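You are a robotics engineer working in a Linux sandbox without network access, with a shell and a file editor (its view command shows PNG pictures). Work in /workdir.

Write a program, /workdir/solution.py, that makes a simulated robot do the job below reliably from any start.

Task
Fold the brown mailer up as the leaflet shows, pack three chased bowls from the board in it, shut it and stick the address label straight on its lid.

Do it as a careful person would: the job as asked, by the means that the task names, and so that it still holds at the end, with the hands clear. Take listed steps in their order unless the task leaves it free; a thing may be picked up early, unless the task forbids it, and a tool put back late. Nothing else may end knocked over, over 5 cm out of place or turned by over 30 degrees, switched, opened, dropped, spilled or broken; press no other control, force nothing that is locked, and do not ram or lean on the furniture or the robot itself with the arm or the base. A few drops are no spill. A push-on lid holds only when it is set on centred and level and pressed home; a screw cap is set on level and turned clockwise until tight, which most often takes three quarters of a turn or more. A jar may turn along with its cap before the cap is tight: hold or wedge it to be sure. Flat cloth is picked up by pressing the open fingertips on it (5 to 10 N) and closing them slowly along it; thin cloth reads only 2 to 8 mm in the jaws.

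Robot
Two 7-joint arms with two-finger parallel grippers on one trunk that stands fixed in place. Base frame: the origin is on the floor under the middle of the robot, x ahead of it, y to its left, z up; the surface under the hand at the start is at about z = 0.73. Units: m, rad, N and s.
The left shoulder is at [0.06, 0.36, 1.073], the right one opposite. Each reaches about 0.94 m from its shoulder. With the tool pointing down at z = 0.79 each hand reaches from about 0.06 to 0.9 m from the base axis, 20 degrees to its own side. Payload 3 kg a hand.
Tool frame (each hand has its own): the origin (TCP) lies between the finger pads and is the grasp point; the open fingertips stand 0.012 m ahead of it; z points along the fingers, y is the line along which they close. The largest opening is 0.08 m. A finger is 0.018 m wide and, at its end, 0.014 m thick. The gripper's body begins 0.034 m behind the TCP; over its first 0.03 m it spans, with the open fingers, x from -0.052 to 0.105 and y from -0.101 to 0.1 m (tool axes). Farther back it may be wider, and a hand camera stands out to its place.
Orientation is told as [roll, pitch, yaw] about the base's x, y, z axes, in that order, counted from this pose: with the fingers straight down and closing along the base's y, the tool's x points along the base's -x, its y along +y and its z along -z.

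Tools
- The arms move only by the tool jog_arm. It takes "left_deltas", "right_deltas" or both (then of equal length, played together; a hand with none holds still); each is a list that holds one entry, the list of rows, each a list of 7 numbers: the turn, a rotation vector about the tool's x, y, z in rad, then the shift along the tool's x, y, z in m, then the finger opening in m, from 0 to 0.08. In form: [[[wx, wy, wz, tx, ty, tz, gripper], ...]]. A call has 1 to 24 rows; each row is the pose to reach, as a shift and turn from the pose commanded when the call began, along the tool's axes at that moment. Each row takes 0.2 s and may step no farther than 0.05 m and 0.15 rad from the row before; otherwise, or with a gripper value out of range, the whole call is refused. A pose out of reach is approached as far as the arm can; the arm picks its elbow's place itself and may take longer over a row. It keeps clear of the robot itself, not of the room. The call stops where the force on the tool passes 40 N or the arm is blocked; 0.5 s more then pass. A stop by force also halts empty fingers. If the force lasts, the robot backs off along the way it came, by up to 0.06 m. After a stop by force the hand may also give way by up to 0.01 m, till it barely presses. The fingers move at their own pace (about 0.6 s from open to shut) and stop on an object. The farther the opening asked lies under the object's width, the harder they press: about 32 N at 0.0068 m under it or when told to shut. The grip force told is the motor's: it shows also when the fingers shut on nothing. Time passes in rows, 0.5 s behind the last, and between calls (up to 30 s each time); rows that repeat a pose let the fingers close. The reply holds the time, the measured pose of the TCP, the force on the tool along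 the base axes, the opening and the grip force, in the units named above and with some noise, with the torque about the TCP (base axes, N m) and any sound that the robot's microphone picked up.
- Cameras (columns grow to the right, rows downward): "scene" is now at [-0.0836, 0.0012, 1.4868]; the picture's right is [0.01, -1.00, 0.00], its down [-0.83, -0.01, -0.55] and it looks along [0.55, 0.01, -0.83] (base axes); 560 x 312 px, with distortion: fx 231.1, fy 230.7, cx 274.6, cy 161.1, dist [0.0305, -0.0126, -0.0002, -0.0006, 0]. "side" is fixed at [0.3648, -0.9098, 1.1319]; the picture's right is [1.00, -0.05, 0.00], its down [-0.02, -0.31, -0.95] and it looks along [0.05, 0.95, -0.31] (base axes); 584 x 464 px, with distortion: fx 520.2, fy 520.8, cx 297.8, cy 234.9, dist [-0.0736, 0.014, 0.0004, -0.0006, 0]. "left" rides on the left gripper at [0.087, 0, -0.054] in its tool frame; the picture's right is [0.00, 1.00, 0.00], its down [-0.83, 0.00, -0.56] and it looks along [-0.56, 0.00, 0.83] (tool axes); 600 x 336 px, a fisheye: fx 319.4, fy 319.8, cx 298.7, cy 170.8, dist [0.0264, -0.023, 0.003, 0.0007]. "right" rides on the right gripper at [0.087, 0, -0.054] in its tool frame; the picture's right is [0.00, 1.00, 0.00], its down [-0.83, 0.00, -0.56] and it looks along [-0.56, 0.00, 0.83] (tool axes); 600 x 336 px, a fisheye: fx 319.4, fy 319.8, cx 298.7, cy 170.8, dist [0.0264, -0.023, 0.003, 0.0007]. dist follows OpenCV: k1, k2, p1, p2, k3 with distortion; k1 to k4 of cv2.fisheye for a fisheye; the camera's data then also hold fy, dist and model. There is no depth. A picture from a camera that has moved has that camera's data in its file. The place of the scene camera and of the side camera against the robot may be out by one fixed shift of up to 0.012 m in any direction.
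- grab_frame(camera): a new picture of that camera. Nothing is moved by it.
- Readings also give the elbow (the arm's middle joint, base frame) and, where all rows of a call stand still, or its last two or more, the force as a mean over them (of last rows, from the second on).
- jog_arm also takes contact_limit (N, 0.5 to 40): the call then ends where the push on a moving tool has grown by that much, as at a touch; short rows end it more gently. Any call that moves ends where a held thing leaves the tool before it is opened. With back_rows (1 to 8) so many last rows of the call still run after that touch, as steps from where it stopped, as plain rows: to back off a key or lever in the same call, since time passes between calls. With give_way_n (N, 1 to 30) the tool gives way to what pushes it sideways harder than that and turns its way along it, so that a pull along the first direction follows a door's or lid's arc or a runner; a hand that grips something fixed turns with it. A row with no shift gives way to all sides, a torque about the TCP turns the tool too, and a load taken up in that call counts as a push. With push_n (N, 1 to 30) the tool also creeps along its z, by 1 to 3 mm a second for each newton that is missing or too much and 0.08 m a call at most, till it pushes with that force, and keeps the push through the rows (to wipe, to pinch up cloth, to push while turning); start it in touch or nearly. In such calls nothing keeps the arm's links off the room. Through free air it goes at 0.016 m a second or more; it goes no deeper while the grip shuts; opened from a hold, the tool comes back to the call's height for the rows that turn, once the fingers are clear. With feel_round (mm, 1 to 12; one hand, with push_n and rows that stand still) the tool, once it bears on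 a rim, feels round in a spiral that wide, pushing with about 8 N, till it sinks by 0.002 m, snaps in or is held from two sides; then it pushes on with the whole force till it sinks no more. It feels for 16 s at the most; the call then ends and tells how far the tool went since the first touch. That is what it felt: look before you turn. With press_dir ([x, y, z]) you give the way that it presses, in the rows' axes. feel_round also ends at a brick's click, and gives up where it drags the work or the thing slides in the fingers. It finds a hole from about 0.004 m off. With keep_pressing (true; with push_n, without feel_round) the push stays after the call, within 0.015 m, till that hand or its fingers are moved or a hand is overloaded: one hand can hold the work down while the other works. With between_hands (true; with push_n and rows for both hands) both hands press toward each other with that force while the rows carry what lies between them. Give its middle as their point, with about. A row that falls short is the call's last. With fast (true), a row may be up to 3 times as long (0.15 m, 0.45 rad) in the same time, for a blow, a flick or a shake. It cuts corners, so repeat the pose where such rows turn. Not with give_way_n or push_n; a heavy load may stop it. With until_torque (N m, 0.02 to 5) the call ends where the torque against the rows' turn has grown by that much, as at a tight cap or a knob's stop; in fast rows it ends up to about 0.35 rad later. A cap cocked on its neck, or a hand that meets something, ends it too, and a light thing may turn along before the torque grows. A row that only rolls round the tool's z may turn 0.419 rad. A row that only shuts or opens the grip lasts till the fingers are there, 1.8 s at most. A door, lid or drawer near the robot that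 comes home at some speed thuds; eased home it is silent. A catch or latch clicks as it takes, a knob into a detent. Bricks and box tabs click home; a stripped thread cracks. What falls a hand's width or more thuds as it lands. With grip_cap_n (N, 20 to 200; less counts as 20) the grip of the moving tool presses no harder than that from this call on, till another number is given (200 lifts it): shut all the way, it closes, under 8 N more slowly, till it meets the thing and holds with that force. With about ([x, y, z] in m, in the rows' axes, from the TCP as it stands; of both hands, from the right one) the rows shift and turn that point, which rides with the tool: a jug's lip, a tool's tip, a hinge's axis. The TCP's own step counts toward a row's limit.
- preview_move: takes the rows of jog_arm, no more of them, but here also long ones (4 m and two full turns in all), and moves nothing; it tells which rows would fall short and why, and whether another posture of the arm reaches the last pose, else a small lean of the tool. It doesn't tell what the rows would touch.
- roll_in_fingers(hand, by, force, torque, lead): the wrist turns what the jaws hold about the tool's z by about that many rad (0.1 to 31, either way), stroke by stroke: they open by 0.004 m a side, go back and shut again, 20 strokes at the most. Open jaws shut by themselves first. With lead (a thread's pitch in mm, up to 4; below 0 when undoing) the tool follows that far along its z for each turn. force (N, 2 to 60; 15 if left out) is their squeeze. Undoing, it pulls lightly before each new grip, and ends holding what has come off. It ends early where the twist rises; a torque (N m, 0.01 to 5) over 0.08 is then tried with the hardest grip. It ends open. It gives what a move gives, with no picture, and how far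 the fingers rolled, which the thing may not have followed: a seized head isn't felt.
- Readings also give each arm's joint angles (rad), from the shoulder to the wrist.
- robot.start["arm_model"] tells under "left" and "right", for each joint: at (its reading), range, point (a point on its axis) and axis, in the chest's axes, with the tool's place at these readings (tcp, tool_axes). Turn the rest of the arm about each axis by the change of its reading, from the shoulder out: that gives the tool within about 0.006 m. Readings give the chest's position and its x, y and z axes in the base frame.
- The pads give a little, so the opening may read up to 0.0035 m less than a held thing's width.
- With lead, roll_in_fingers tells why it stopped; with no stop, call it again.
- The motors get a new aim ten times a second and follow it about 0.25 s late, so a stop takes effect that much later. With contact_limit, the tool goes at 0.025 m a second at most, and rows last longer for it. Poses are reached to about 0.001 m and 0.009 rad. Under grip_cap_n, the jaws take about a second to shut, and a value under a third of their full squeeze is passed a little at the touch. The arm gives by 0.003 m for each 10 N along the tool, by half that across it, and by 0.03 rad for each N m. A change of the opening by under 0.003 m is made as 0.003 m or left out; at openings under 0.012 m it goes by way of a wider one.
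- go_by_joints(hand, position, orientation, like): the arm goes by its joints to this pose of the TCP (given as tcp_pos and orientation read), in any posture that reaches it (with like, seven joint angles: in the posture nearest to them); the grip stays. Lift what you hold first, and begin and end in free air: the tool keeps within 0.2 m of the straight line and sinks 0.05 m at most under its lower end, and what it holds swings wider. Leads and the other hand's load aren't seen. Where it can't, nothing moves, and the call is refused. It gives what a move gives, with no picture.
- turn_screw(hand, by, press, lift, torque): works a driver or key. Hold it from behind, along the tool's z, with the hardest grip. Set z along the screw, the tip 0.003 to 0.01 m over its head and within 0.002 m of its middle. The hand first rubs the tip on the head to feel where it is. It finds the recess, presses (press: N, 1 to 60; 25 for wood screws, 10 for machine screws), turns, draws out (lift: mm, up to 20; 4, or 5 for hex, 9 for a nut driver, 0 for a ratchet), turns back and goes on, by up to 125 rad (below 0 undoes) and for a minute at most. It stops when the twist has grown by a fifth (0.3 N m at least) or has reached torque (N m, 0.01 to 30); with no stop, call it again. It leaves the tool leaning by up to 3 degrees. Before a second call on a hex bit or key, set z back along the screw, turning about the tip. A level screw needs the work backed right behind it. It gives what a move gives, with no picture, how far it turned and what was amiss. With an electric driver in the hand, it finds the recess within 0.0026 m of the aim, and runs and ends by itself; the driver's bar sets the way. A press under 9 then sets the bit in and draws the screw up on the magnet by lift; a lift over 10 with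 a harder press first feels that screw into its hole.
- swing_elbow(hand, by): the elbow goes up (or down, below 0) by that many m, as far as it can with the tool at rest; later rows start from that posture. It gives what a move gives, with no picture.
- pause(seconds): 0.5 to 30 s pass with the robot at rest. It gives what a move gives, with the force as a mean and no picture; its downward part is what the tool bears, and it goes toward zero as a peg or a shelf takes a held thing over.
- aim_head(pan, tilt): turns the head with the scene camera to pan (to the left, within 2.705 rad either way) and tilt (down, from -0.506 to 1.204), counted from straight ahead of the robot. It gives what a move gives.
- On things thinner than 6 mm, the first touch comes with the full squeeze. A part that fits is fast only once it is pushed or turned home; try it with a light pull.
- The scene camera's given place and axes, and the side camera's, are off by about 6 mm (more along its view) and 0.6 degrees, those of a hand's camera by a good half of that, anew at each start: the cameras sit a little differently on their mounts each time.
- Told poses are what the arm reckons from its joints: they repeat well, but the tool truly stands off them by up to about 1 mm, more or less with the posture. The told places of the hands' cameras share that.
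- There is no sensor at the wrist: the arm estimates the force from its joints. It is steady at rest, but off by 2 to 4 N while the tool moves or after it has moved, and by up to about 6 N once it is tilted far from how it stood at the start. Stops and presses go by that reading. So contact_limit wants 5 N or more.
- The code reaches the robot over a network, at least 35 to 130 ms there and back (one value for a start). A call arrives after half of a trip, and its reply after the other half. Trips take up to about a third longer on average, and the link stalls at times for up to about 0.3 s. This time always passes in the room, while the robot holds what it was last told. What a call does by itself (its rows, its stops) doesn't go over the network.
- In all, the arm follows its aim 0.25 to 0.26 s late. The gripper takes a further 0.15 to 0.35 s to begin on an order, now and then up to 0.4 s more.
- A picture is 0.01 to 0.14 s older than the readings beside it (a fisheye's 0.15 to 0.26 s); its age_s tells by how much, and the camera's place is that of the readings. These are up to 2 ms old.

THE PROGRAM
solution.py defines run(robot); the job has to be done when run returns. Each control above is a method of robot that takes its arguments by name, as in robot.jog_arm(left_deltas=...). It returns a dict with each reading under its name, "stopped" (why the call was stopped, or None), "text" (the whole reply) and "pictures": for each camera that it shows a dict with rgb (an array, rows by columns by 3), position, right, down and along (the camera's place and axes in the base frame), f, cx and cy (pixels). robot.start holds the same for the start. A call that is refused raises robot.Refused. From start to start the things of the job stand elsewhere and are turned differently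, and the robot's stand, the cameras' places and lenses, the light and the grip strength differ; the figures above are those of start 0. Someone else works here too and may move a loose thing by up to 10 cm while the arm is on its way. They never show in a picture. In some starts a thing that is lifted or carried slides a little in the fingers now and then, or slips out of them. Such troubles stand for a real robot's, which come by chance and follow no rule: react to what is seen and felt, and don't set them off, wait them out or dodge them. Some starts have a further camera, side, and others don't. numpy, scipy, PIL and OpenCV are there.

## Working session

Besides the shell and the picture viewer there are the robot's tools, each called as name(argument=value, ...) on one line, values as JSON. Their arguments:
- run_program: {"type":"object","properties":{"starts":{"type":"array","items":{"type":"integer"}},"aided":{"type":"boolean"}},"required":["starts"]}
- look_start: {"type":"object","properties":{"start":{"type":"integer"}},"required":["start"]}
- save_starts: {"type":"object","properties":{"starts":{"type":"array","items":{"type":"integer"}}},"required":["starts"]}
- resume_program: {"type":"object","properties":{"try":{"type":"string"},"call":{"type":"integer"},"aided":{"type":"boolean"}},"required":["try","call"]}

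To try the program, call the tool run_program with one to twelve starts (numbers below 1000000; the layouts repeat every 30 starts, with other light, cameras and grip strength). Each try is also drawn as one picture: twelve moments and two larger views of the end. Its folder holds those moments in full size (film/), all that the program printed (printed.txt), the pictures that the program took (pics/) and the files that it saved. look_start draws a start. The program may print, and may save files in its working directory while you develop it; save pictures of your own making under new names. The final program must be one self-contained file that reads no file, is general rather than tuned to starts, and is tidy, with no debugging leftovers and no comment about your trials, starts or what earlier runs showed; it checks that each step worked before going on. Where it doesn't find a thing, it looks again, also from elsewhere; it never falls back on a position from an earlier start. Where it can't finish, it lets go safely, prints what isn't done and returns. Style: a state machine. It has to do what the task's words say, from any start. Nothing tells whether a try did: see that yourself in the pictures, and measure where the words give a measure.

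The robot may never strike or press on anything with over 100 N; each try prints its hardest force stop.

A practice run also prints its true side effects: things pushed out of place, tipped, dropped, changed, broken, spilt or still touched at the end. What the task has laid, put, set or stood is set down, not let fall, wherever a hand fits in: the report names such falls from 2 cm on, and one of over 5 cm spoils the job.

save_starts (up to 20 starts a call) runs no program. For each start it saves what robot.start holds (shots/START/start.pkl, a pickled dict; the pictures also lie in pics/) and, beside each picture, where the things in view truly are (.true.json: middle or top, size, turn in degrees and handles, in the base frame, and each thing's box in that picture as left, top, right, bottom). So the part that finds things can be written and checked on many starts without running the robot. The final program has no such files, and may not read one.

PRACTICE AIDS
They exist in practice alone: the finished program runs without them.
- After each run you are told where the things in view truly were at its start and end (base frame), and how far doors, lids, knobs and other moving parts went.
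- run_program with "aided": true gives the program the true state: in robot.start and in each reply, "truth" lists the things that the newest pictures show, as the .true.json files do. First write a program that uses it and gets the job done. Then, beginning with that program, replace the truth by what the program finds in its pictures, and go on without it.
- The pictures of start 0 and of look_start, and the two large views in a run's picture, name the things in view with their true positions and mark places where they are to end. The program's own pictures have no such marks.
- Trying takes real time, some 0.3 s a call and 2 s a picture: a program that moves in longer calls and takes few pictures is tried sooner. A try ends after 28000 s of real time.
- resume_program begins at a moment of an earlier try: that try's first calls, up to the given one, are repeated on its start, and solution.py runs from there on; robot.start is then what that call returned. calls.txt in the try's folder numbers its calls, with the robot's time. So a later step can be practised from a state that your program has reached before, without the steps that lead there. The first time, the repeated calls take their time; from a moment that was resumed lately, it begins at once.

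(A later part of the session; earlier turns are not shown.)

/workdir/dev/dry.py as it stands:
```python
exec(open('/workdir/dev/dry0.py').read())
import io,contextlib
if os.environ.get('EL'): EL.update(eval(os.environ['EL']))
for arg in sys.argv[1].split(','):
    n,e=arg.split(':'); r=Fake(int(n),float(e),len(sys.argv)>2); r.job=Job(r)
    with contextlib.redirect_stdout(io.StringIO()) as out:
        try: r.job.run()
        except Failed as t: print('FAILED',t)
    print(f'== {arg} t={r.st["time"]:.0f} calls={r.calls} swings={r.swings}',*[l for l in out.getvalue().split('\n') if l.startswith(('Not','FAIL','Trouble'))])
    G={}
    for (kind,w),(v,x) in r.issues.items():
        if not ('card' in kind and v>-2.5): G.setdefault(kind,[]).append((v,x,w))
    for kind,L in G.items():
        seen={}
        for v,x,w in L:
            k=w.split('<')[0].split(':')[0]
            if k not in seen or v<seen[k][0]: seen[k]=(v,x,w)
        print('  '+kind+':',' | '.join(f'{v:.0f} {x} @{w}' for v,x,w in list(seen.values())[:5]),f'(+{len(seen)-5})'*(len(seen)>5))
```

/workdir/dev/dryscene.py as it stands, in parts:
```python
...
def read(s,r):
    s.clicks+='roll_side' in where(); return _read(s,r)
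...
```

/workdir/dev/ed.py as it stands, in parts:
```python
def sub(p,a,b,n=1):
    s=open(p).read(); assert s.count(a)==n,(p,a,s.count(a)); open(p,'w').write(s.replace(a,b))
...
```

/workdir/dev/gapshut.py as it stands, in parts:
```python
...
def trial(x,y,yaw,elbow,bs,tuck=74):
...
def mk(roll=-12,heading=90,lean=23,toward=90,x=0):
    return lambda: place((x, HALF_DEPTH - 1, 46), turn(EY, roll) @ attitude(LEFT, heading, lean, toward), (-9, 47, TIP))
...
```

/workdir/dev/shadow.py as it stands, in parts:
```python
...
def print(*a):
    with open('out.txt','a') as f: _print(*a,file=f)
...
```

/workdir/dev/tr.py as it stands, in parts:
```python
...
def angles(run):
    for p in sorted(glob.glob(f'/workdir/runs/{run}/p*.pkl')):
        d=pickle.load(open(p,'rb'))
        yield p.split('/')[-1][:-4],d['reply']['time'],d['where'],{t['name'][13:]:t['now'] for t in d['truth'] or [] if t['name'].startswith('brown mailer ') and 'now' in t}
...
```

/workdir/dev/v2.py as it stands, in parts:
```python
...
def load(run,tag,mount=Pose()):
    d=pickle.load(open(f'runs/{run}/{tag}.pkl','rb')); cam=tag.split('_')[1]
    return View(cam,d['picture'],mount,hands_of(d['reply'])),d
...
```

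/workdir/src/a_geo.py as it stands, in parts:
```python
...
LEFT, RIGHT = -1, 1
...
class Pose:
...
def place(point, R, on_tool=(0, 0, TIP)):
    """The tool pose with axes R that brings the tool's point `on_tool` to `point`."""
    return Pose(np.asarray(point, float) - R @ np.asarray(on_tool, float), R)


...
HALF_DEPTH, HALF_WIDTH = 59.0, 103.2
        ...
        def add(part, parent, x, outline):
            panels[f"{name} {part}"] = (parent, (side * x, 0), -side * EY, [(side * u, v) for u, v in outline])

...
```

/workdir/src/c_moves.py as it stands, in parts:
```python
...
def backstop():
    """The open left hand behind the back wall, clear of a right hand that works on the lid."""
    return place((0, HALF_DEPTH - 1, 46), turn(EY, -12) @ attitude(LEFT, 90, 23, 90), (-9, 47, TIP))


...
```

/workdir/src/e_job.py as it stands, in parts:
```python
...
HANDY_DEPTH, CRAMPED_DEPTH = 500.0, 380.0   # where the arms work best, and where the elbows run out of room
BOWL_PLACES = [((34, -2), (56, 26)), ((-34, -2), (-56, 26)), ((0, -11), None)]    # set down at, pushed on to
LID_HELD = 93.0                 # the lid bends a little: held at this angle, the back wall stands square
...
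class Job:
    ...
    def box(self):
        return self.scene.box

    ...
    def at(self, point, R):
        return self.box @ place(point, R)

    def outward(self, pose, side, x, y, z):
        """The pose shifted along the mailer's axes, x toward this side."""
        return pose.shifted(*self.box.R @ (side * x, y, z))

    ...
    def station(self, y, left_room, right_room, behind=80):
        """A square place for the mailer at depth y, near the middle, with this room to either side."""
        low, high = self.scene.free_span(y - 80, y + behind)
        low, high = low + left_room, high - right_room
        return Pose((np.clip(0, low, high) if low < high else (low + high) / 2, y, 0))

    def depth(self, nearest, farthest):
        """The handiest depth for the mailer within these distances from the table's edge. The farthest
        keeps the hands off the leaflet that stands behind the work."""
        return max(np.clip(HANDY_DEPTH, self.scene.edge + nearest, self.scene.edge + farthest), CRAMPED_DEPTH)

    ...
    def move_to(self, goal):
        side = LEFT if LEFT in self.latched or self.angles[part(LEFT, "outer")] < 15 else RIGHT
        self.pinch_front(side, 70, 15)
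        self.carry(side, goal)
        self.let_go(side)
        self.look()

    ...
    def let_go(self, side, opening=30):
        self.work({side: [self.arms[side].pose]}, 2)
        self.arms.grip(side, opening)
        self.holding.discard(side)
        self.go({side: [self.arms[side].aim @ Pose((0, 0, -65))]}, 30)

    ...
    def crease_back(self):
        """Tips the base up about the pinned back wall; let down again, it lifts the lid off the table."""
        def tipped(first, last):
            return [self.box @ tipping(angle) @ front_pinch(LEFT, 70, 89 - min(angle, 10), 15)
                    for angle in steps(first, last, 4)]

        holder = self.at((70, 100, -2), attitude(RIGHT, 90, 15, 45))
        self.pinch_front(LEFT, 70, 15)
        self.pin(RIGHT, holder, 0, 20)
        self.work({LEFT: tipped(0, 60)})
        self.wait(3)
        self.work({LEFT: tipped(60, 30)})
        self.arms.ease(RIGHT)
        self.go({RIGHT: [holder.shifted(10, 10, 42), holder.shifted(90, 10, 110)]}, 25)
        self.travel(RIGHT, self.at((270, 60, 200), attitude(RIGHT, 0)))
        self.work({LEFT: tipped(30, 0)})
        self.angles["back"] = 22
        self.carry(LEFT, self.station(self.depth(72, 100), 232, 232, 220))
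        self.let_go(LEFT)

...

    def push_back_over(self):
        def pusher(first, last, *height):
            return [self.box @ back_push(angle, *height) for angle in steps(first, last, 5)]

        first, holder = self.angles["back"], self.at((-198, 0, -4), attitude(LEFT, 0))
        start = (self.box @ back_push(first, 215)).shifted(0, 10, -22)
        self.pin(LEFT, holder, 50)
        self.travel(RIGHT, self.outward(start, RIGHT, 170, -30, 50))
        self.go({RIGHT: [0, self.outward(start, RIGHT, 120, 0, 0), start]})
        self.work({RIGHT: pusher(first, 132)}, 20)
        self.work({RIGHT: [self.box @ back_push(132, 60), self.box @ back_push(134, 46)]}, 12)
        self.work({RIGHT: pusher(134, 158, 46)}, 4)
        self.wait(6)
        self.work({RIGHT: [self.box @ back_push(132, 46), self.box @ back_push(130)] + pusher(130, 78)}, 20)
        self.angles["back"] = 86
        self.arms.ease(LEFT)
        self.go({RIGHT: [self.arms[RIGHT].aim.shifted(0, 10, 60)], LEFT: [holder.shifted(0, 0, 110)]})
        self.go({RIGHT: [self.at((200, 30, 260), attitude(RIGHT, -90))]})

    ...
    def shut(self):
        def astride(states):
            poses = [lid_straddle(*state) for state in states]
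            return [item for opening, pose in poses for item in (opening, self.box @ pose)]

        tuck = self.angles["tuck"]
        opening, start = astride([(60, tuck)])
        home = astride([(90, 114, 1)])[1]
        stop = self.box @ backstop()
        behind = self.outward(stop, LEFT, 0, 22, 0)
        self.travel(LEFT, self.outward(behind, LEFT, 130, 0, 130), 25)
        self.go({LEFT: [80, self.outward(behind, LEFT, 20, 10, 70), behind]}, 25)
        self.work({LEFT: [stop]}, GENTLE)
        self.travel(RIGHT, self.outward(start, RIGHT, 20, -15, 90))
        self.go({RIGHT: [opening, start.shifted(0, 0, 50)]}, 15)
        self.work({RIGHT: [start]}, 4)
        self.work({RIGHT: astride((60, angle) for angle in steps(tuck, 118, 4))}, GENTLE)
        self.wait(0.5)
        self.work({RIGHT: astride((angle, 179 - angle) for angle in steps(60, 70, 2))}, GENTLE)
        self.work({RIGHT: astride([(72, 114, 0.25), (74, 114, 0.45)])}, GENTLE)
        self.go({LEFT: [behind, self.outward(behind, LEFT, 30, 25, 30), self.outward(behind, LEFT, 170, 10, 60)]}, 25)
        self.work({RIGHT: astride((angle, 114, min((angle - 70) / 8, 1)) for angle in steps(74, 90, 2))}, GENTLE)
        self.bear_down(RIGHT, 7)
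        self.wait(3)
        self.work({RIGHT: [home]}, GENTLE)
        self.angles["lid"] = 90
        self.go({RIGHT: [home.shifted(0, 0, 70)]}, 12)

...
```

```bash
cd /workdir; cat dev/ed.py; python3 - <<'E'
exec(open('dev/ed.py').read())
sub(J,'self.station(self.depth(72, 100), 232, 232, 220))\n        self.let_go(LEFT)','self.station(min(self.depth(72, 100), LIFTING_DEPTH), 232, 232, 220))\n        self.let_go(LEFT)')
sub(J,'BOWL_PLACES = ','LIFTING_DEPTH = 557.0           # beyond this the right hand does not reach under the flat lid\nBOWL_PLACES = ')
sub(J,'''    def push_back_over(self):
        def pusher''','''    def push_back_over(self):
        """The left hand pins the flat side meanwhile, which for that has to lie wholly on the table."""
        def pusher''')
sub(J,'''        first, holder = self.angles["back"], self.at((-198, 0, -4)''','''        if self.box((-215, -HALF_DEPTH, 0))[1] < self.scene.edge:
            self.move_to(self.station(self.depth(72, 100), 232, 232, 220))
        first, holder = self.angles["back"], self.at((-198, 0, -4)''')
sub(J,'self.outward(behind, LEFT, 130, 0, 130), 25)','self.outward(behind, LEFT, 130, 0, 130), 36 + 5 * self.attempt)')
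sub(M,'place((0, HALF_DEPTH - 1, 46)','place((-5, HALF_DEPTH - 1, 46)')
E
(python3 dev/dry.py 21:515,0:215,14:266,7:365 card > /tmp/dry1.txt 2>&1 &) ; python3 dev/dry.py 9:465,20:265,12:414,2:314 card > /tmp/dry2.txt 2>&1; sleep 8; cut -c1-330 /tmp/dry1.txt /tmp/dry2.txt
```

```text
def sub(p,a,b,n=1):
    s=open(p).read(); assert s.count(a)==n,(p,a,s.count(a)); open(p,'w').write(s.replace(a,b))
def between(p,a,b,new):
    s=open(p).read(); i=s.index(a); j=s.index(b,i); open(p,'w').write(s[:i]+new+s[j:])
G='src/a_geo.py'; A='src/b_arms.py'; M='src/c_moves.py'; L='src/d_layout.py'; V='src/d_view.py'; S='src/d_scene.py'; J='src/e_job.py'
== 21:515 t=839 calls=286 swings=112
  card right: -3 front:tip @let_go:4<crease_front:17 | -3 right wing:body @lift_back:8<succeeds:2 | -19 right inner:body @press_tabs_home:13<fold_side:12 
  feeder right: 14  @lift_back:8<succeeds:2 | 12  @fold_wing:7<succeeds:2 | 10  @take_label:12<stick_label:8 
  limit left: 0 j7 @fold_ear:10<fold_ears:5 | 0 j6 @start_tuck:9<fold_tuck:5 
  card left: -19 left inner:body @press_tabs_home:13<fold_side:12 
  REACH left: -2 [ 1.7  1.1 -1.2  2.4  0.  -0.5 -0.4] @start_tuck:9<fold_tuck:5 
  gap: 19 body/body @start_tuck:9<fold_tuck:5 
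  elbow: -462  @shut:20<succeeds:2 | -462  @bear_down:1<shut:22 | -462  @look:5<succeeds:2 
== 0:215 t=884 calls=286 swings=131
  card right: -3 front:tip @let_go:4<crease_front:17 | -3 right wing:body @lift_back:8<succeeds:2 | -19 right inner:body @press_tabs_home:13<fold_side:12 
  leaflet right: -43  @lift_back:8<succeeds:2 
  card left: -19 left inner:body @press_tabs_home:13<fold_side:12 
  sinks: -44 right @look:5<succeeds:2 
  feeder right: 11  @raise_side:12<succeeds:2 | 10  @take_label:12<stick_label:8 
  gap: 19 body/body @start_tuck:9<fold_tuck:5 
  elbow: -480  @shut:20<succeeds:2 | -480  @bear_down:1<shut:22 | -480  @look:5<succeeds:2 
  leaflet left: -5  @shut:20<succeeds:2 
== 14:266 t=864 calls=286 swings=122
  leaflet left: 11  @slide:7<bring_to_edge:10 
  card right: -3 front:tip @let_go:4<crease_front:17 | -3 right wing:body @lift_back:8<succeeds:2 | -19 right inner:body @press_tabs_home:13<fold_side:12 
  leaflet right: -2  @lift_back:8<succeeds:2 
  card left: -19 left inner:body @press_tabs_home:13<fold_side:12 
  sinks: -22 right @look:5<succeeds:2 
  feeder right: 11  @raise_side:12<succeeds:2 | 10  @take_label:12<stick_label:8 
  gap: 19 body/body @start_tuck:9<fold_tuck:5 
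  elbow: -471  @shut:20<succeeds:2 | -471  @bear_down:1<shut:22 | -471  @look:5<succeeds:2 
== 7:365 t=850 calls=280 swings=119
  leaflet right: 12  @slide:7<bring_to_edge:10 | 10  @lift_back:8<succeeds:2 
  card right: -3 front:tip @let_go:4<crease_front:17 | -3 right wing:body @lift_back:8<succeeds:2 | -19 right inner:body @press_tabs_home:13<fold_side:12 
  card left: -19 left inner:body @press_tabs_home:13<fold_side:12 
  sinks: -23 right @look:5<succeeds:2 
  gap: 19 body/body @start_tuck:9<fold_tuck:5 
  elbow: -472  @shut:20<succeeds:2 | -472  @bear_down:1<shut:22 | -472  @look:5<succeeds:2 
  feeder right: 10  @take_label:12<stick_label:8 
== 9:465 t=820 calls=281 swings=109
  card right: -3 front:tip @let_go:4<crease_front:17 | -3 right wing:body @lift_back:8<succeeds:2 | -19 right inner:body @press_tabs_home:13<fold_side:12 
  card left: -19 left inner:body @press_tabs_home:13<fold_side:12 
  gap: 19 body/body @start_tuck:9<fold_tuck:5 
  elbow: -458  @shut:20<succeeds:2 | -458  @bear_down:1<shut:22 | -458  @look:5<succeeds:2 
  feeder right: 10  @take_label:12<stick_label:8 
== 20:265 t=870 calls=286 swings=125
  card right: -3 front:tip @let_go:4<crease_front:17 | -3 right wing:body @lift_back:8<succeeds:2 | -19 right inner:body @press_tabs_home:13<fold_side:12 
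  leaflet right: -3  @lift_back:8<succeeds:2 
  card left: -19 left inner:body @press_tabs_home:13<fold_side:12 
  gap: 19 body/body @start_tuck:9<fold_tuck:5 
  elbow: -486  @shut:20<succeeds:2 | -486  @bear_down:1<shut:22 | -486  @look:5<succeeds:2 
  feeder right: 10  @take_label:12<stick_label:8 
== 12:414 t=836 calls=279 swings=114
  card right: -3 front:tip @let_go:4<crease_front:17 | -3 right wing:body @lift_back:8<succeeds:2 | -19 right inner:body @press_tabs_home:13<fold_side:12 
  card left: -19 left inner:body @press_tabs_home:13<fold_side:12 
  sinks: -22 right @look:5<succeeds:2 
  gap: 19 body/body @start_tuck:9<fold_tuck:5 
  feeder right: 13  @fold_wing:8<succeeds:2 | 10  @take_label:12<stick_label:8 
  elbow: -476  @shut:20<succeeds:2 | -476  @bear_down:1<shut:22 | -476  @look:5<succeeds:2 
== 2:314 t=871 calls=286 swings=125
  gap: 18 fork/l7 @lift_front:17<succeeds:2 | 19 body/body @start_tuck:9<fold_tuck:5 
  card right: -3 front:tip @let_go:4<crease_front:17 | -3 right wing:body @lift_back:8<succeeds:2 | -19 right inner:body @press_tabs_home:13<fold_side:12 
  leaflet right: 10  @lift_back:8<succeeds:2 
  card left: -19 left inner:body @press_tabs_home:13<fold_side:12 
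  feeder right: 10  @raise_side:12<succeeds:2 | 10  @take_label:12<stick_label:8 | 8  @travel_sideways:1<lay_label:6 
  elbow: -483  @shut:20<succeeds:2 | -483  @bear_down:1<shut:22 | -483  @look:5<succeeds:2 
```

```bash
cd /workdir; grep -H "leant\|rammed" runs/*/out.txt | cut -c1-170 | awk -F: '{print $1": "$2$3}' | sort | uniq | head -40; python3 - <<'E'
import pickle,glob
for p in sorted(glob.glob('/workdir/runs/1*/log.pkl'))+sorted(glob.glob('/workdir/runs/09*/log.pkl')):
    f=open(p,'rb'); L=[]
    while f.peek(1): L.append(pickle.load(f))
    if len(L)<150: continue
    r=max(L,key=lambda r:r['left_elbow'][1]); q=min(L,key=lambda r:r['right_elbow'][1])
    print(p.split('/')[-2],r['left_elbow'],r['where'][:22],q['right_elbow'],q['where'][:20])
E
```

```text
runs/082_start21/out.txt:    !! the left forearm leant on something, up to 17 N t=343 succeeds2<withdraw
runs/082_start21/out.txt:    !! the left forearm leant on something, up to 19 N t=339 push_back_over9<succeeds
104_start31 [0.0322, 0.3789, 1.3979] rest:2<look:3 [0.3491, -0.469, 1.1792] let_go:4<crease_fron
104_start33 [0.319, 0.428, 1.2611] shut:20<succeeds:2 [0.346, -0.48, 1.174] let_go:4<crease_fron
104_start34 [0.308, 0.4401, 1.27] shut:20<succeeds:2 [0.347, -0.4811, 1.17] let_go:4<crease_fron
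104_start40 [0.321, 0.4251, 1.258] shut:20<succeeds:2 [0.35, -0.4741, 1.1709] let_go:4<crease_fron
104_start41 [0.3141, 0.4332, 1.2639] shut:21<succeeds:2 [0.3471, -0.4738, 1.1779] let_go:4<crease_fron
104_start42 [0.3109, 0.44, 1.2661] shut:20<succeeds:2 [0.36, -0.4429, 1.1732] let_go:4<crease_fron
104_start43 [0.319, 0.4279, 1.2601] shut:20<succeeds:2 [0.3439, -0.4749, 1.1851] let_go:4<crease_fron
104_start44 [0.3159, 0.429, 1.2639] shut:20<succeeds:2 [0.341, -0.4841, 1.1831] let_go:4<crease_fron
104_start46 [0.3079, 0.4473, 1.2659] shut:20<succeeds:2 [0.3529, -0.4609, 1.1768] let_go:4<crease_fron
104_start48 [-0.005, 0.404, 1.39] rest:2<look:3 [0.3491, -0.47, 1.1778] let_go:4<crease_fron
104_start49 [0.3141, 0.4319, 1.2649] shut:20<succeeds:2 [0.3479, -0.4689, 1.1808] let_go:4<crease_fron
107_start50 [0.3121, 0.4429, 1.263] shut:20<succeeds:2 [0.3391, -0.4972, 1.174] let_go:4<crease_fron
107_start53 [0.3271, 0.422, 1.25] shut:21<succeeds:2 [0.287, -0.4651, 1.283] take_label:12<stick_
107_start54 [0.32, 0.4281, 1.259] shut:20<succeeds:2 [0.34, -0.4861, 1.1841] let_go:4<crease_fron
107_start55 [0.006, 0.4001, 1.3929] rest:2<look:3 [0.3429, -0.4809, 1.1821] let_go:4<crease_fron
107_start56 [0.3188, 0.4281, 1.2612] shut:21<succeeds:2 [0.348, -0.47, 1.1801] let_go:4<crease_fron
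107_start58 [0.3141, 0.4381, 1.263] shut:20<succeeds:2 [0.349, -0.472, 1.1768] let_go:4<crease_fron
107_start59 [0.316, 0.428, 1.264] shut:20<succeeds:2 [0.346, -0.4829, 1.173] let_go:4<crease_fron
107_start60 [0.3029, 0.441, 1.276] shut:20<succeeds:2 [0.3251, -0.505, 1.196] crease_front:18<succ
107_start61 [0.3191, 0.4312, 1.2592] shut:20<succeeds:2 [0.3501, -0.468, 1.1758] let_go:4<crease_fron
107_start64 [0.3179, 0.4259, 1.2619] shut:20<succeeds:2 [0.3481, -0.476, 1.174] let_go:4<crease_fron
107_start66 [0.031, 0.3769, 1.398] rest:2<look:3 [0.3461, -0.4702, 1.186] let_go:4<crease_fron
107_start78 [0.3171, 0.4298, 1.2619] shut:20<succeeds:2 [0.3441, -0.481, 1.1791] let_go:4<crease_fron
113_start62 [0.315, 0.44, 1.261] shut:20<succeeds:2 [0.354, -0.461, 1.1729] let_go:4<crease_fron
113_start65 [0.3201, 0.4212, 1.2608] shut:20<succeeds:2 [0.335, -0.4951, 1.1859] let_go:4<crease_fron
113_start67 [0.3159, 0.432, 1.262] shut:20<succeeds:2 [0.352, -0.4669, 1.1729] let_go:4<crease_fron
113_start68 [0.3248, 0.421, 1.254] shut:20<succeeds:2 [0.2311, -0.477, 1.3249] take_label:11<stick_
113_start72 [0.3141, 0.4362, 1.264] shut:20<succeeds:2 [0.358, -0.4471, 1.175] let_go:4<crease_fron
113_start75 [0.3069, 0.446, 1.2691] shut:20<succeeds:2 [0.3461, -0.478, 1.1779] let_go:4<crease_fron
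113_start77 [0.316, 0.4288, 1.2639] shut:20<succeeds:2 [0.3419, -0.4879, 1.1761] let_go:4<crease_fron
113_start81 [0.381, 0.4181, 1.05] pack_bowl:10<pack:6 [-0.053, -0.4089, 1.3751] survey:1<succeeds:2
113_start82 [0.3198, 0.4281, 1.2591] shut:20<succeeds:2 [0.347, -0.471, 1.1819] let_go:4<crease_fron
113_start85 [0.3251, 0.418, 1.256] shut:20<succeeds:2 [0.3441, -0.481, 1.1799] let_go:4<crease_fron
113_start87 [0.3199, 0.425, 1.2591] shut:20<succeeds:2 [0.3319, -0.4941, 1.1931] crease_front:18<succ
```

```bash
cd /workdir; python3 - <<'E'
exec(open('dev/ed.py').read())
sub(J,'self.outward(behind, LEFT, 130, 0, 130), 36 + 5 * self.attempt)','self.outward(behind, LEFT, 130, 0, 130), elbow)')
sub(J,'''        behind = self.outward(stop, LEFT, 0, 22, 0)
''','''        behind = self.outward(stop, LEFT, 0, 22, 0)
        elbow = np.interp(self.box.p[1], (HANDY_DEPTH, HANDY_DEPTH + 90), (25, 33)) + 5 * self.attempt
''')
sub(M,'place((-5, HALF_DEPTH - 1, 46)','place((-7, HALF_DEPTH - 1, 46)')
E
cat > /tmp/g.py <<'E'
exec(open('/workdir/dev/gapshut.py').read().split("if __name__")[0])
for pos in ((-59,587,0),(-59,595,3),(-59,595,-3),(-80,587,0),(0,540,0),(-60,540,0),(-50,500,0),(40,500,0)):
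    e=np.interp(pos[1],(500,590),(25,33)); print(pos,e,trial(*pos,e,mk(x=-7)),flush=True)
E
(python3 /tmp/g.py > /tmp/g.txt 2>&1 &); python3 dev/dry.py 21:515,9:465,20:265 card 2>&1 | cut -c1-250 | grep -v "card\|feeder"; cat /tmp/g.txt; cat src/d_scene.py
```

```text
== 21:515 t=839 calls=286 swings=112
  limit left: 0 j7 @fold_ear:10<fold_ears:5 | 0 j6 @start_tuck:9<fold_tuck:5 
  REACH left: -2 [ 1.7  1.1 -1.2  2.4  0.  -0.5 -0.4] @start_tuck:9<fold_tuck:5 
  gap: 19 body/body @start_tuck:9<fold_tuck:5 
  elbow: -452  @shut:21<succeeds:2 | -452  @bear_down:1<shut:23 | -452  @look:5<succeeds:2 
== 9:465 t=818 calls=281 swings=108
  gap: 19 body/body @start_tuck:9<fold_tuck:5 
== 20:265 t=865 calls=286 swings=123
  leaflet right: -3  @lift_back:8<succeeds:2 
  gap: 19 body/body @start_tuck:9<fold_tuck:5 
(-59, 587, 0) 32.733333333333334 (25, 'fork/body@shut:15', [])
(-59, 595, 3) 33.0 (27, 'body/body@shut:16', [])
(-59, 595, -3) 33.0 (20, 'fork/body@shut:15', [])
(-80, 587, 0) 32.733333333333334 (24, 'fork/body@shut:15', [])
(0, 540, 0) 28.555555555555557 (27, 'body/body@shut:16', [])
(-60, 540, 0) 28.555555555555557 (27, 'fork/body@shut:15', [])
(-50, 500, 0) 25.0 (27, 'body/body@shut:16', [])
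(40, 500, 0) 25.0 (27, 'body/body@shut:16', [])


# ---------------------------------------------------------------- seeing

MOUNT_PLAY = vec(2, 2, 5, 0.35, 0.35, 0.35)     # how far a hand's camera may sit off its told place and axes
CLEARLY_SEEN = 0.5                              # share of an outline along which edges must run
BOWL_RIM = strokes_of(circle(BOWL_RADIUS - 1), 4)
BOWL_SEATS = [vec(0, y, BOWL_HEIGHT) for y in (-95, 0, 95)]
LADEN_BOARD = np.vstack([strokes_of(rectangle(BOARD), 4)] + [BOWL_RIM + seat for seat in BOWL_SEATS])
TRAVEL = {"front": (0, 125), "back": (0, 110), "lid": (0, 92), "tuck": (0, 125),
          "ear": (-60, 115), "outer": (0, 90), "top": (0, 90), "wing": (0, 110)}
LABEL_RIM = strokes_of(rectangle(LABEL), 3)


def clearness(sights, pose):
    """The share of the outlines in view along which the pictures show an edge."""
    edge, length = np.sum([[values.sum() for values in view.trace(pose(strokes), FINE)] for view, strokes in sights], 0)
    return edge / (length + 30)


def likeliest(sights, near, reach, turns, spacing, blur=COARSE):
    """The best pose within reach for outlines that are each paired with a view."""
    poses = [settle(sights, pose) for pose in [near] + search(sights, near, reach, turns, spacing, blur=blur)]
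    return max(poses, key=lambda pose: support(sights, pose, FINE))


def locate(sights, *where):
    """The likeliest pose, or None if the pictures do not bear it out."""
    best = likeliest(sights, *where)
    return best if clearness(sights, best) > CLEARLY_SEEN else None


def is_apart(bowl, others):
    return all(np.linalg.norm(bowl - other) > 1.3 * BOWL_RADIUS for other in others)


def in_all(views, strokes):
    return [(view, strokes) for view in views]


class Scene(Layout):
    """Keeps the layout up to date from pictures."""

    def __init__(self, arms):
        super().__init__()
        self.arms, self.outline = arms, Outline()
        self.mounts = {camera: Pose() for camera in ("scene", *HAND.values())}

    def view(self, camera):
        picture = self.arms.robot.grab_frame(camera=camera)["pictures"][camera]
        return View(camera, picture, self.mounts[camera], self.arms.hands.values())

    def views(self, *sides):
        self.arms.wait(0.5)
        return [self.view(HAND[side]) for side in sides]

    def sights(self, views, angles, box=None):
        to_box = (box or self.box).inverse()
        return [(view, self.outline.seen_from(to_box(view.pose.p), angles)) for view in views]

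    # ---- the first look round

    def find_blank(self, tilt):
        """Finds the flat blank roughly with the head's camera, and returns the view."""
        self.arms.read(self.arms.robot.aim_head(pan=0, tilt=tilt))
        self.arms.wait(0.5)
        view = self.view("scene")
        box = locate(self.sights([view], {}), flat(0, 520), (220, 230), np.arange(-180, 180, 6), 12, MEDIUM)
        if not box:
            raise Failed("the blank is not to be seen")
        self.box = box
        return view

    def take_stock(self, overview, views):
        """Finds all things from an overview and from views of the hands' cameras, which it calibrates."""
        rough = self.box
        self.box = locate(self.sights(views, {}), rough, (120, 120), np.arange(-12, 13, 3), 10) or rough
        self.calibrate(views)
        if any(clearness([sight], self.box) < CLEARLY_SEEN for sight in self.sights(views, {})):
            raise Failed("the views of the blank do not agree")
        overview.pose = self.box @ rough.inverse() @ overview.pose
        self.edge = self.find_edge(views)
        views = [overview, *views]
        self.board = locate(in_all(views, LADEN_BOARD), flat(-360, self.edge + 200, 0, BOARD_HEIGHT),
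                            (170, 170), np.arange(-90, 90, 5), 8)
        label = locate(in_all([view.of_white() for view in views], LABEL_RIM),
                       flat(320, self.edge + 150, 0, LABEL_HEIGHT), (176, 176), np.arange(-90, 90, 10), 8)
        if not (self.board and label):
            raise Failed("the board or the label is not to be seen")
        self.loose = list(self.board(BOWL_SEATS))
        self.set_label(label)

    def set_label(self, label):
        self.label, self.feeder = label, label @ Pose((0, FEEDER_BEHIND_LABEL, 0))

    def calibrate(self, views):
        """Fits the blank's pose together with how the hands' cameras truly sit on their mounts."""
        sights, start = self.sights(views, {}), self.box

        def assume(values):
            self.box = nudged(start, *values[:3] * (10, 10, 3))
            for camera, offset in zip(HAND.values(), values[3:].reshape(2, 6) * MOUNT_PLAY):
                self.mounts[camera] = Pose(offset[:3], Rotation.from_rotvec(offset[3:], degrees=True).as_matrix())
            for view in views:
                view.pose = view.told @ self.mounts[view.camera]

        def pixels(values):
            assume(values)
            return np.concatenate([view.project(self.box(strokes)).ravel() for view, strokes in sights])

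        def fit(values, blur):
            assume(values)
            return support(sights, self.box, blur) - 5 / blur * values @ values

        values = np.zeros(15)
        slopes = np.array([pixels(step) - pixels(values) for step in np.eye(15)])
        even = np.linalg.inv(np.linalg.cholesky(slopes @ slopes.T / slopes.shape[1] + 0.002 * np.eye(15)))
        for blur in (COARSE, MEDIUM, FINE):
            values += climb(lambda change: fit(values + change @ even, blur), 15) @ even
        assume(values)

    def find_edge(self, views):
        """The depth of the table's front edge: where the floor's colour steps up to that of wood, as red as the card."""
        x, y, _ = self.box.p
        depths = np.arange(y - 380, y - 20)
        grid = np.stack(np.meshgrid(np.arange(x - 300, x + 301, 10), depths, 0), -1)[:, :, 0]
        bare = self.outline.panel_at(self.box.inverse()(grid)) < 0
        rise = shown = 0
        for view in views:
            redness = cv2.blur(view.redness(grid), (1, 7)) - np.median(view.redness(self.box(circle(45))))
            before, beyond = redness[:-8], redness[8:]
            weight = cv2.erode(view.shows(grid) * bare * (depths < view.pose.p[1])[:, None], np.ones((15, 1)))[4:-4]
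            rise += (weight * np.clip((beyond - before) / 0.2, -1, 1) * (beyond > -0.05)).sum(1)
            shown += weight.sum(1)
        rise = rise / (shown + 20)
        if rise.max() < 0.25:
            raise Failed("the table's edge is not to be seen")
        return depths[rise.argmax() + 4]

    # ---- keeping track

    def follow(self, views, creases, held=False):
        """Updates the mailer's pose and the angles of these creases, and tells whether it saw them.
        Creases in a tuple share one angle. Unless a hand holds the mailer, it may have been moved."""
        reach, turned = (12, 6) if held else (120, 24)
        box = likeliest(self.sights(views, self.angles), self.box, (reach, reach), np.arange(-turned, turned + 1, 6), 12)
        creases = [names if isinstance(names, tuple) else (names,) for names in creases]
        guesses = [(pose, reaches) for pose in (box, self.box) for reaches in ((12, 12), (120, 9))]
        _, box, angles = max((self.refit(views, creases, *guess) for guess in guesses), key=lambda fit: fit[0])
        seen = clearness(self.sights(views, angles, box), box) > CLEARLY_SEEN
        if seen:
            self.box = box
            self.angles.update(angles)
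        return seen

    def refit(self, views, creases, box, reaches):
        """Fits the creases one by one and then the pose, once for each reach. Returns merit, pose and angles."""
        def merit(angles, blur):
            surprise = sum(np.log1p(abs(angles[names[0]] - self.angles[names[0]]) / 3) for names in creases)
            return support(self.sights(views, angles, box), box, blur) - 10 * surprise

        def variants(names, reach, step):
            values = np.clip(angles[names[0]] + np.arange(-reach, reach + 1, step), *TRAVEL[names[0].split()[-1]])
            return [{**angles, **dict.fromkeys(names, value)} for value in np.unique(values)]

        angles = self.angles
        for reach in reaches:
            for names in creases:
                angles = max(variants(names, reach, 3), key=lambda angles: merit(angles, MEDIUM))
                angles = max(variants(names, 3, 1), key=lambda angles: merit(angles, FINE))
            box = settle(self.sights(views, angles, box), box)
        return merit(angles, FINE), box, angles

    def bowls_in(self, view, middle, reach):
        """The middles of golden rims with silver inside them, within reach of `middle` and at its height."""
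        def redness(pose, radius):
            return np.median(view.redness(pose(circle(radius))))

        sights, rims = [(view, BOWL_RIM)], []
        poses = [settle(sights, pose) for pose in search(sights, Pose(middle), reach, [0], 4, 10, MEDIUM)]
        for pose in sorted(poses, key=lambda pose: -clearness(sights, pose)):
            golden = max(redness(pose, 25), redness(pose, 26)) > redness(pose, 14) + 0.15
            if golden and clearness(sights, pose) > CLEARLY_SEEN and is_apart(pose.p, rims):
                rims.append(pose.p)
        return rims

    def find_loose_bowls(self, view):
        """Updates the bowls outside the mailer, as far as the view covers them."""
        def covered(bowl):
            return distance_to(flat(x, y), reach, bowl) < 0 and view.shows(bowl + circle(BOWL_RADIUS)).mean() > 0.8

        x, y, _ = view.pose((0, 0, view.pose.p[2])) + (0, 40, 0)
        reach, seen = (200, 180), []
        for z in (BOARD_HEIGHT, 0):
            seen += [rim for rim in self.bowls_in(view, (x, y, z + BOWL_HEIGHT), reach)
                     if (distance_to(self.board, BOARD, rim) < 0) == (z > 0)
                     and rim[1] > self.edge and not self.is_inside(rim) and is_apart(rim, seen)]
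        self.loose = seen + [bowl for bowl in self.loose if is_apart(bowl, seen) and not covered(bowl)]

    def find_packed_bowls(self, view):
        rims = self.bowls_in(view, self.box((0, 0, CARD + BOWL_HEIGHT)), (76, 44))
        self.packed = [self.box.inverse()(rim) for rim in rims if self.is_inside(rim)]

    def find_label(self, views, near, reach):
        """The label's pose within reach of `near` and in its plane, or None."""
        views = [view.of_white().about(near) for view in views]
        label = locate(in_all(views, LABEL_RIM), Pose(), reach, np.arange(-40, 41, 8), 6)
        return label and near @ label
```

```bash
cd /workdir; dev/final; python3 - <<'E'
import ast,re,collections
s=open('solution.py').read(); t=ast.parse(s)
names=set()
for n in ast.walk(t):
    if isinstance(n,(ast.FunctionDef,ast.ClassDef)): names.add(n.name)
for n in t.body:
    if isinstance(n,ast.Assign):
        for x in ast.walk(n.targets[0]):
            if isinstance(x,ast.Name): names.add(x.id)
    if isinstance(n,(ast.Import,ast.ImportFrom)):
        for a in n.names: names.add(a.asname or a.name)
print('unused:',[n for n in names if len(re.findall(r'\b'+n+r'\b',s))<2])
print('long lines:',[i+1 for i,l in enumerate(s.split('\n')) if len(l)>125]); print(len(s.split('\n')), re.findall(r'open\(|pickle|truth|start \d|trial',s))
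E
cat src/a_geo.py src/d_view.py
```

```text
unused: ['ndimage', '__matmul__', '__getitem__', '__call__', 'WING_DEPTH']
long lines: [1162, 1621]
1932 []
"""Folds a roll-end mailer, packs three bowls in it, shuts it and labels it.

Lengths are in mm and angles in degrees, except where the robot's own calls are made.
The mailer's frame has its origin on the table under the middle of the base, X toward
the right side wall, Y toward the lid and Z up.
"""
import copy
import re
from collections import namedtuple

import cv2
import numpy as np
from scipy import ndimage, optimize
from scipy.spatial.transform import Rotation

LEFT, RIGHT = -1, 1
HAND = {LEFT: "left", RIGHT: "right"}
EX, EY, EZ = np.eye(3)


def vec(*values):
    return np.array(values, float)


def sin(angle):
    return np.sin(np.radians(angle))


def cos(angle):
    return np.cos(np.radians(angle))


def turn(axis, angle):
    return Rotation.from_rotvec(np.radians(angle) * np.asarray(axis, float)).as_matrix()


def wrap(angle):
    return (angle + 180) % 360 - 180


def steps(first, last, size):
    """Evenly spaced values after `first` up to `last`, at most `size` apart."""
    return np.linspace(first, last, int(np.ceil(abs(last - first) / size - 1e-9)) + 1)[1:]


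class Pose:
    """A rigid placement; `a @ b` chains two, `a(points)` places points."""

    def __init__(self, p=(0, 0, 0), R=np.eye(3)):
        self.p, self.R = np.array(p, float), R

    def __matmul__(self, other):
        return Pose(self(other.p), self.R @ other.R)

    def __call__(self, points):
        return np.asarray(points, float) @ self.R.T + self.p

    def inverse(self):
        return Pose(-self.R.T @ self.p, self.R.T)

    def shifted(self, *shift):
        return Pose(self.p + shift, self.R)


def yaw_of(pose):
    return np.degrees(np.arctan2(pose.R[1, 0], pose.R[0, 0]))


def hinge(point, axis, angle):
    R = turn(axis, angle)
    return Pose(point - R @ np.asarray(point, float), R)


# ---------------------------------------------------------------- the hand

TIP = 11.7                      # how far the fingertips stand ahead of the TCP
DOWN = np.diag([1.0, -1.0, -1.0])


def attitude(side, heading, lean=0.0, toward=0.0):
    """Axes of a hand that points down with its camera toward `heading` and whose wrist
    then leans toward `toward`. Headings count from outward (0) to backward (90)."""
    if side == LEFT:
        heading, toward = 180 - heading, 180 - toward
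    return turn((-sin(toward), cos(toward), 0), lean) @ turn(EZ, heading) @ DOWN


def place(point, R, on_tool=(0, 0, TIP)):
    """The tool pose with axes R that brings the tool's point `on_tool` to `point`."""
    return Pose(np.asarray(point, float) - R @ np.asarray(on_tool, float), R)


def hand_boxes(opening):
    """The gripper as boxes (low corner, high corner) in its tool frame, fingertips first."""
    half = opening / 2
    boxes = []
    for reach, top, end in ((14, -9, TIP), (19, -19, -9), (26, -34, -19)):
        boxes += [((-9, half, top), (9, half + reach, end)), ((-9, -half - reach, top), (9, -half, end))]
    boxes += [((-20, -102, -70), (20, 102, -34)), ((-26, -102, -108), (26, 102, -70)),
              ((-52, -16, -80), (-20, 16, -36)), ((20, -7, -85), (80, 7, -58)),
              ((70, -20, -85), (108, 20, -41)), ((-42, -42, -270), (42, 42, -108))]
    return np.array(boxes, float)


# ---------------------------------------------------------------- the blank

CARD = 3.0
MID = CARD / 2                  # the creases lie in the middle of the card
HALF_DEPTH, HALF_WIDTH = 59.0, 103.2
FRONT_HEIGHT, WALL_HEIGHT = 52.5, 53.2
WALL_TOP, INNER_HEIGHT = 6.7, 51.4
LID_DEPTH, TUCK_DEPTH = 114.4, 47.4
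EAR_X, WING_X, WING_DEPTH = 100.0, 92.0, 44.0
LID_Y = HALF_DEPTH + WALL_HEIGHT
TUCK_Y = LID_Y + LID_DEPTH


def blank():
    """Panels of the flat blank: name -> (parent, point on its crease, crease axis, outline)."""
    def mirrored(half):
        return half + [(-x, y) for x, y in half[::-1]]

    def arc(x, y, radius, first, last, count):
        return [(x + radius * cos(a), y + radius * sin(a)) for a in np.linspace(first, last, count)]

    edge, end = -HALF_DEPTH - FRONT_HEIGHT, TUCK_Y + TUCK_DEPTH
    panels = {
        "base": (None, (0, 0), EX, mirrored([(HALF_WIDTH, -HALF_DEPTH), (HALF_WIDTH, HALF_DEPTH)])),
        "front": ("base", (0, -HALF_DEPTH), -EX,
                  mirrored(arc(0, edge, 10, 80, 0, 5) + [(EAR_X, edge), (EAR_X, -HALF_DEPTH)])),
        "back": ("base", (0, HALF_DEPTH), EX, mirrored([(EAR_X, HALF_DEPTH), (EAR_X, LID_Y)])),
        "lid": ("back", (0, LID_Y), EX, mirrored([(WING_X, LID_Y), (WING_X, TUCK_Y)])),
        "tuck": ("lid", (0, TUCK_Y), EX, mirrored([(88, TUCK_Y)] + arc(68, end - 20, 20, 0, 90, 6))),
    }
    top_x = HALF_WIDTH + WALL_HEIGHT
    inner_x = top_x + WALL_TOP
    end_x = inner_x + INNER_HEIGHT
    ear = [(EAR_X, 62), (155, 62), (155, 95), (132, 109), (EAR_X, 110)]
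    wing = [(WING_X, 114), (107, 120), (120, 131), (130, 146), (136, 164), (136, 204), (WING_X, 220)]
    inner = [(inner_x, -56.5), (end_x, -53.5), (end_x, -42), (end_x + 3, -42), (end_x + 3, -20), (end_x, -20)]
    inner += [(x, -y) for x, y in inner[::-1]]
    for side, name in HAND.items():
        def add(part, parent, x, outline):
            panels[f"{name} {part}"] = (parent, (side * x, 0), -side * EY, [(side * u, v) for u, v in outline])

        add("front ear", "front", EAR_X, [(x, -y) for x, y in ear])
        add("back ear", "back", EAR_X, ear)
        add("wing", "lid", WING_X, wing)
        add("outer", "base", HALF_WIDTH, [(HALF_WIDTH, -60.5), (top_x, -60.5), (top_x, 60.5), (HALF_WIDTH, 60.5)])
        add("top", f"{name} outer", top_x, [(top_x, -58), (inner_x, -58), (inner_x, 58), (top_x, 58)])
        add("inner", f"{name} top", inner_x, inner)
    return {name: (parent, vec(*point, MID), axis, np.array([(x, y, MID) for x, y in outline]))
            for name, (parent, point, axis, outline) in panels.items()}


PANELS = blank()


def fold(angles):
    """For each panel, the pose that takes it from the flat blank to these crease angles."""
    poses = {}
    for name, (parent, point, axis, _) in PANELS.items():
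        poses[name] = poses[parent] @ hinge(point, axis, angles.get(name, 0.0)) if parent else Pose()
    return poses


def part(side, name):
    return f"{HAND[side]} {name}"


# ---------------------------------------------------------------- pictures

COARSE, MEDIUM, FINE = 3.5, 1.5, 0.5    # blurs of the edge map, in pixels
FAINT_EDGE = 0.025                      # change of log brightness per pixel
MISSING_EDGE = 0.3                      # what a pixel of outline costs where the picture shows no edge


class View:
    """One picture with the place of its camera, and a map of the edges that it shows."""

    def __init__(self, camera, picture, mount, hands):
        self.camera, self.picture = camera, picture
        axes = np.column_stack([picture[axis] for axis in ("right", "down", "along")])
        self.told = TO_TABLE @ Pose(1000 * np.array(picture["position"]), axes)
        self.pose = self.told @ mount
        self.colours = cv2.GaussianBlur(np.log(np.float32(picture["rgb"]) + 12), (0, 0), 0.7)
        self.open = self.unblocked(hands)
        self.edges = self.edge_maps(self.colours)

    def edge_maps(self, image):
        dx, dy = (cv2.Sobel(image, -1, *order, scale=1 / 8) for order in ((1, 0), (0, 1)))
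        xx, xy, yy = (dx * dx).sum(2), (dx * dy).sum(2), (dy * dy).sum(2)
        energy = cv2.GaussianBlur(xx + yy, (0, 0), 2) + FAINT_EDGE ** 2
        edges = np.dstack([(yy - xx) / energy, -2 * xy / energy, np.ones_like(xx)]) * self.open[..., None]
        return {blur: cv2.GaussianBlur(edges, (0, 0), blur) for blur in (COARSE, MEDIUM, FINE)}

    def of_white(self):
        """The same view with nothing but the edges of white paper, whose print is wiped out."""
        blue = cv2.morphologyEx(self.colours[..., 2], cv2.MORPH_CLOSE, np.ones((5, 5)))
        paper = np.clip(blue - np.median(self.colours[..., 2][self.open > 0]), 0.5, 1.0)
        view = copy.copy(self)
        view.edges = self.edge_maps(np.dstack([paper] * 3))
        return view

    def about(self, frame):
        """The same view, for things that are placed in this frame."""
        view = copy.copy(self)
        view.pose = frame.inverse() @ self.pose
        return view

    def unblocked(self, hands):
        """The part of the picture that the grippers leave open."""
        mask = np.ones(self.colours.shape[:2], np.uint8)
        corners = np.array(list(np.ndindex(3, 3, 3))) / 2
        for hand in hands:
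            for low, high in hand_boxes(hand.width)[:6 if hand.name == self.camera else None]:
                points = hand.pose(low - 2 + corners * (high - low + 4))
                points = points[self.pose.inverse()(points)[:, 2] > 5]
                if len(points):
                    cv2.fillConvexPoly(mask, cv2.convexHull(np.int32(self.project(points))), 0)
        return np.float32(cv2.erode(mask, np.ones((7, 7))))

    def project(self, points):
        local, lens = self.pose.inverse()(points), self.picture["dist"]
        x, y, z = local[..., 0], local[..., 1], local[..., 2]
        if self.picture["model"] == "fisheye":
            radius = np.hypot(x, y) + 1e-9
            angle = np.minimum(np.arctan2(radius, z), 1.4)
            scale = angle * np.polyval([*lens[::-1], 1], angle ** 2) / radius
            x, y = x * scale, y * scale
        else:
            x, y = (np.clip(value / np.maximum(z, 1), -2, 2) for value in (x, y))
            r2 = np.minimum(x * x + y * y, 3)
            scale = np.polyval([lens[4], lens[1], lens[0], 1], r2)
            x, y = (x * scale + 2 * lens[2] * x * y + lens[3] * (r2 + 2 * x * x),
                    y * scale + 2 * lens[3] * x * y + lens[2] * (r2 + 2 * y * y))
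        return np.stack([self.picture["f"] * x + self.picture["cx"], self.picture["fy"] * y + self.picture["cy"]], -1)

    def sample(self, image, pixels):
        rows = np.float32(pixels).reshape(-1, pixels.shape[-2], 2)
        values = [cv2.remap(image, rows[n:n + 30000], None, cv2.INTER_LINEAR) for n in range(0, len(rows), 30000)]
        return np.concatenate(values).reshape(*pixels.shape[:-1], -1)

    def shows(self, points):
        return self.sample(self.open, self.project(points))[..., 0]

    def redness(self, points):
        return self.sample(self.colours, self.project(points)) @ (1, 0, -1)

    def trace(self, strokes, blur):
        """For short strokes (pairs of points): how strongly an edge runs along each, and how much of it is in view."""
        first, last = self.project(strokes[..., 0, :]), self.project(strokes[..., 1, :])
        x, y = np.moveaxis(last - first, -1, 0)
        length = np.hypot(x, y) + 1e-9
        straight, diagonal, shown = np.moveaxis(self.sample(self.edges[blur], (first + last) / 2), -1, 0)
        return (straight * (x * x - y * y) + diagonal * 2 * x * y) / length, shown * length

    def support(self, strokes, blur):
        """How well the picture bears an outline out, in pixels of edge."""
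        if not strokes.size:
            return np.zeros(strokes.shape[:-3])
        edge, length = self.trace(strokes, blur)
        return (edge - MISSING_EDGE * length).sum(-1)


def strokes_of(outline, spacing):
    points, directions = along(outline, spacing)
    return points[:, None] + directions[:, None] * [[-spacing / 2], [spacing / 2]]


def circle(radius):
    return np.array([(radius * cos(angle), radius * sin(angle), 0) for angle in range(0, 360, 10)])


def climb(score, count):
    """The nearest peak of a smooth function of `count` values, starting from zero."""
    def descent(values):
        slope = [(score(values - step) - score(values + step)) / 0.5 for step in 0.25 * np.eye(count)]
        return -score(values), np.array(slope)

    return optimize.minimize(descent, np.zeros(count), jac=True, method="L-BFGS-B", bounds=[(-12, 12)] * count,
                             options={"maxiter": 10 + 2 * count, "maxls": 6, "ftol": 1e-5}).x


def nudged(pose, x, y, yaw):
    return flat(pose.p[0] + x, pose.p[1] + y, yaw_of(pose) + yaw, pose.p[2])


def support(sights, pose, blur):
    """Sums up how well outlines, each paired with a view, fit at this pose."""
    return sum(view.support(pose(strokes), blur) for view, strokes in sights)


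def settle(sights, pose):
    """The pose near the given one at which the outlines fit best."""
    for blur in (COARSE, MEDIUM, FINE):
        pose = nudged(pose, *climb(lambda values: support(sights, nudged(pose, *values), blur), 3))
    return pose


def search(sights, pose, reach, turns, spacing, count=4, blur=COARSE):
    """The `count` best poses, far enough apart, within `reach` (x, y) of the given one and turned by one of `turns`."""
    axes = [np.arange(-size, size + 1, spacing) for size in reach]
    shifts = np.stack(np.meshgrid(*axes, 0, indexing="ij"), -1).reshape(-1, 3)
    sparse = [(view, strokes[::len(strokes) // 100 + 1]) for view, strokes in sights]
    scores = np.array([sum(view.support(nudged(pose, 0, 0, yaw)(strokes) + shifts[:, None, None], blur)
                           for view, strokes in sparse) for yaw in turns])
    found = []
    for _ in range(count):
        row, column = np.unravel_index(scores.argmax(), scores.shape)
        found.append(nudged(pose, *shifts[column, :2], turns[row]))
        scores[:, np.linalg.norm(shifts - shifts[column], axis=1) < 2.5 * spacing] = -np.inf
    return found


class Outline:
    """The edges and creases of the mailer, cut into short strokes."""

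    SPACING, CORNER = 6.0, vec(-230, -130)

    def __init__(self):
        self.chart = np.full((430, 460), -1, np.int32)
        for number, panel in enumerate(PANELS.values()):
            cv2.fillPoly(self.chart, [np.int32(16 * (panel[3][:, :2] - self.CORNER))], number, shift=4)
        pieces = []
        for number, (_, crease, axis, outline) in enumerate(PANELS.values()):
            for point, direction in zip(*along(outline, self.SPACING)):
                outward = np.cross(direction, EZ)
                outward *= 1 if self.panel_at(point - 3 * outward) == number else -1
                beyond = self.panel_at(point + 2 * outward)
                child = beyond if beyond >= 0 and list(PANELS.values())[beyond][0] == list(PANELS)[number] else -1
                if not number or np.linalg.norm(np.cross(point - crease, axis)) > 0.1:
                    pieces.append((number, child, point, direction, outward))
        self.panel, self.child, self.points, self.directions, self.outward = map(np.array, zip(*pieces))

    def panel_at(self, points):
        column, row = np.moveaxis(np.int32(np.clip(points[..., :2] - self.CORNER + 0.5, 0, (459, 429))), -1, 0)
        return self.chart[row, column]

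    def seen_from(self, eye, angles):
        """The strokes that show from `eye`, all in the mailer's frame."""
        poses = fold(angles).values()
        turns, shifts = np.array([pose.R for pose in poses]), np.array([pose.p for pose in poses])
        points, directions, outward = (np.einsum("nij,nj->ni", turns[self.panel], values)
                                       for values in (self.points, self.directions, self.outward))
        points += shifts[self.panel]
        normal, next_normal = turns[self.panel, :, 2], turns[self.child, :, 2]
        facing, next_facing, edge_on = (((eye - points) * way).sum(1)[:, None] > 0 for way in (normal, next_normal, outward))
        bend = (normal * next_normal).sum(1)
        corner = (normal + next_normal) / np.maximum(1 + bend, 0.8)[:, None] * np.where(facing & next_facing, 1, -0.6)
        points += MID * np.where(self.child[:, None] < 0, normal * np.where(facing, 1, -1) * ~edge_on, corner)
        local, eyes = (points - shifts[:, None]) @ turns, (eye - shifts[:, None]) @ turns
        share = (local[..., 2] - MID) / (local[..., 2] - eyes[..., 2] + 1e-9)
        crossed = self.panel_at(local + share[..., None] * (eyes - local)) == np.arange(len(turns))[:, None]
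        hidden = (crossed & (share * np.linalg.norm(eye - points, axis=1) > 2.5) & (share < 1)).any(0)
        shown = ~hidden & ((self.child < 0) | (bend < 0.9))
        return self.apart(eye, points[shown], directions[shown])

    def apart(self, eye, points, directions):
        """Strokes through the points, shortened where they overlap as seen from `eye`, so that no edge counts twice."""
        distance = np.linalg.norm(points - eye, axis=1, keepdims=True)
        rays = (points - eye) / distance
        sideways = np.cross(rays, directions) + 1e-9
        size = np.linalg.norm(sideways, axis=1, keepdims=True)
        across, ahead = sideways / size @ rays.T, np.cross(sideways / size, rays) @ rays.T
        overlap = np.maximum(1 - np.abs(ahead) / (self.SPACING * size / distance).T, 0) * np.exp(-(across / 0.007) ** 2)
        half = directions * self.SPACING / 2 / np.maximum(overlap.sum(1, keepdims=True), 1)
        return np.stack([points - half, points + half], 1)
```

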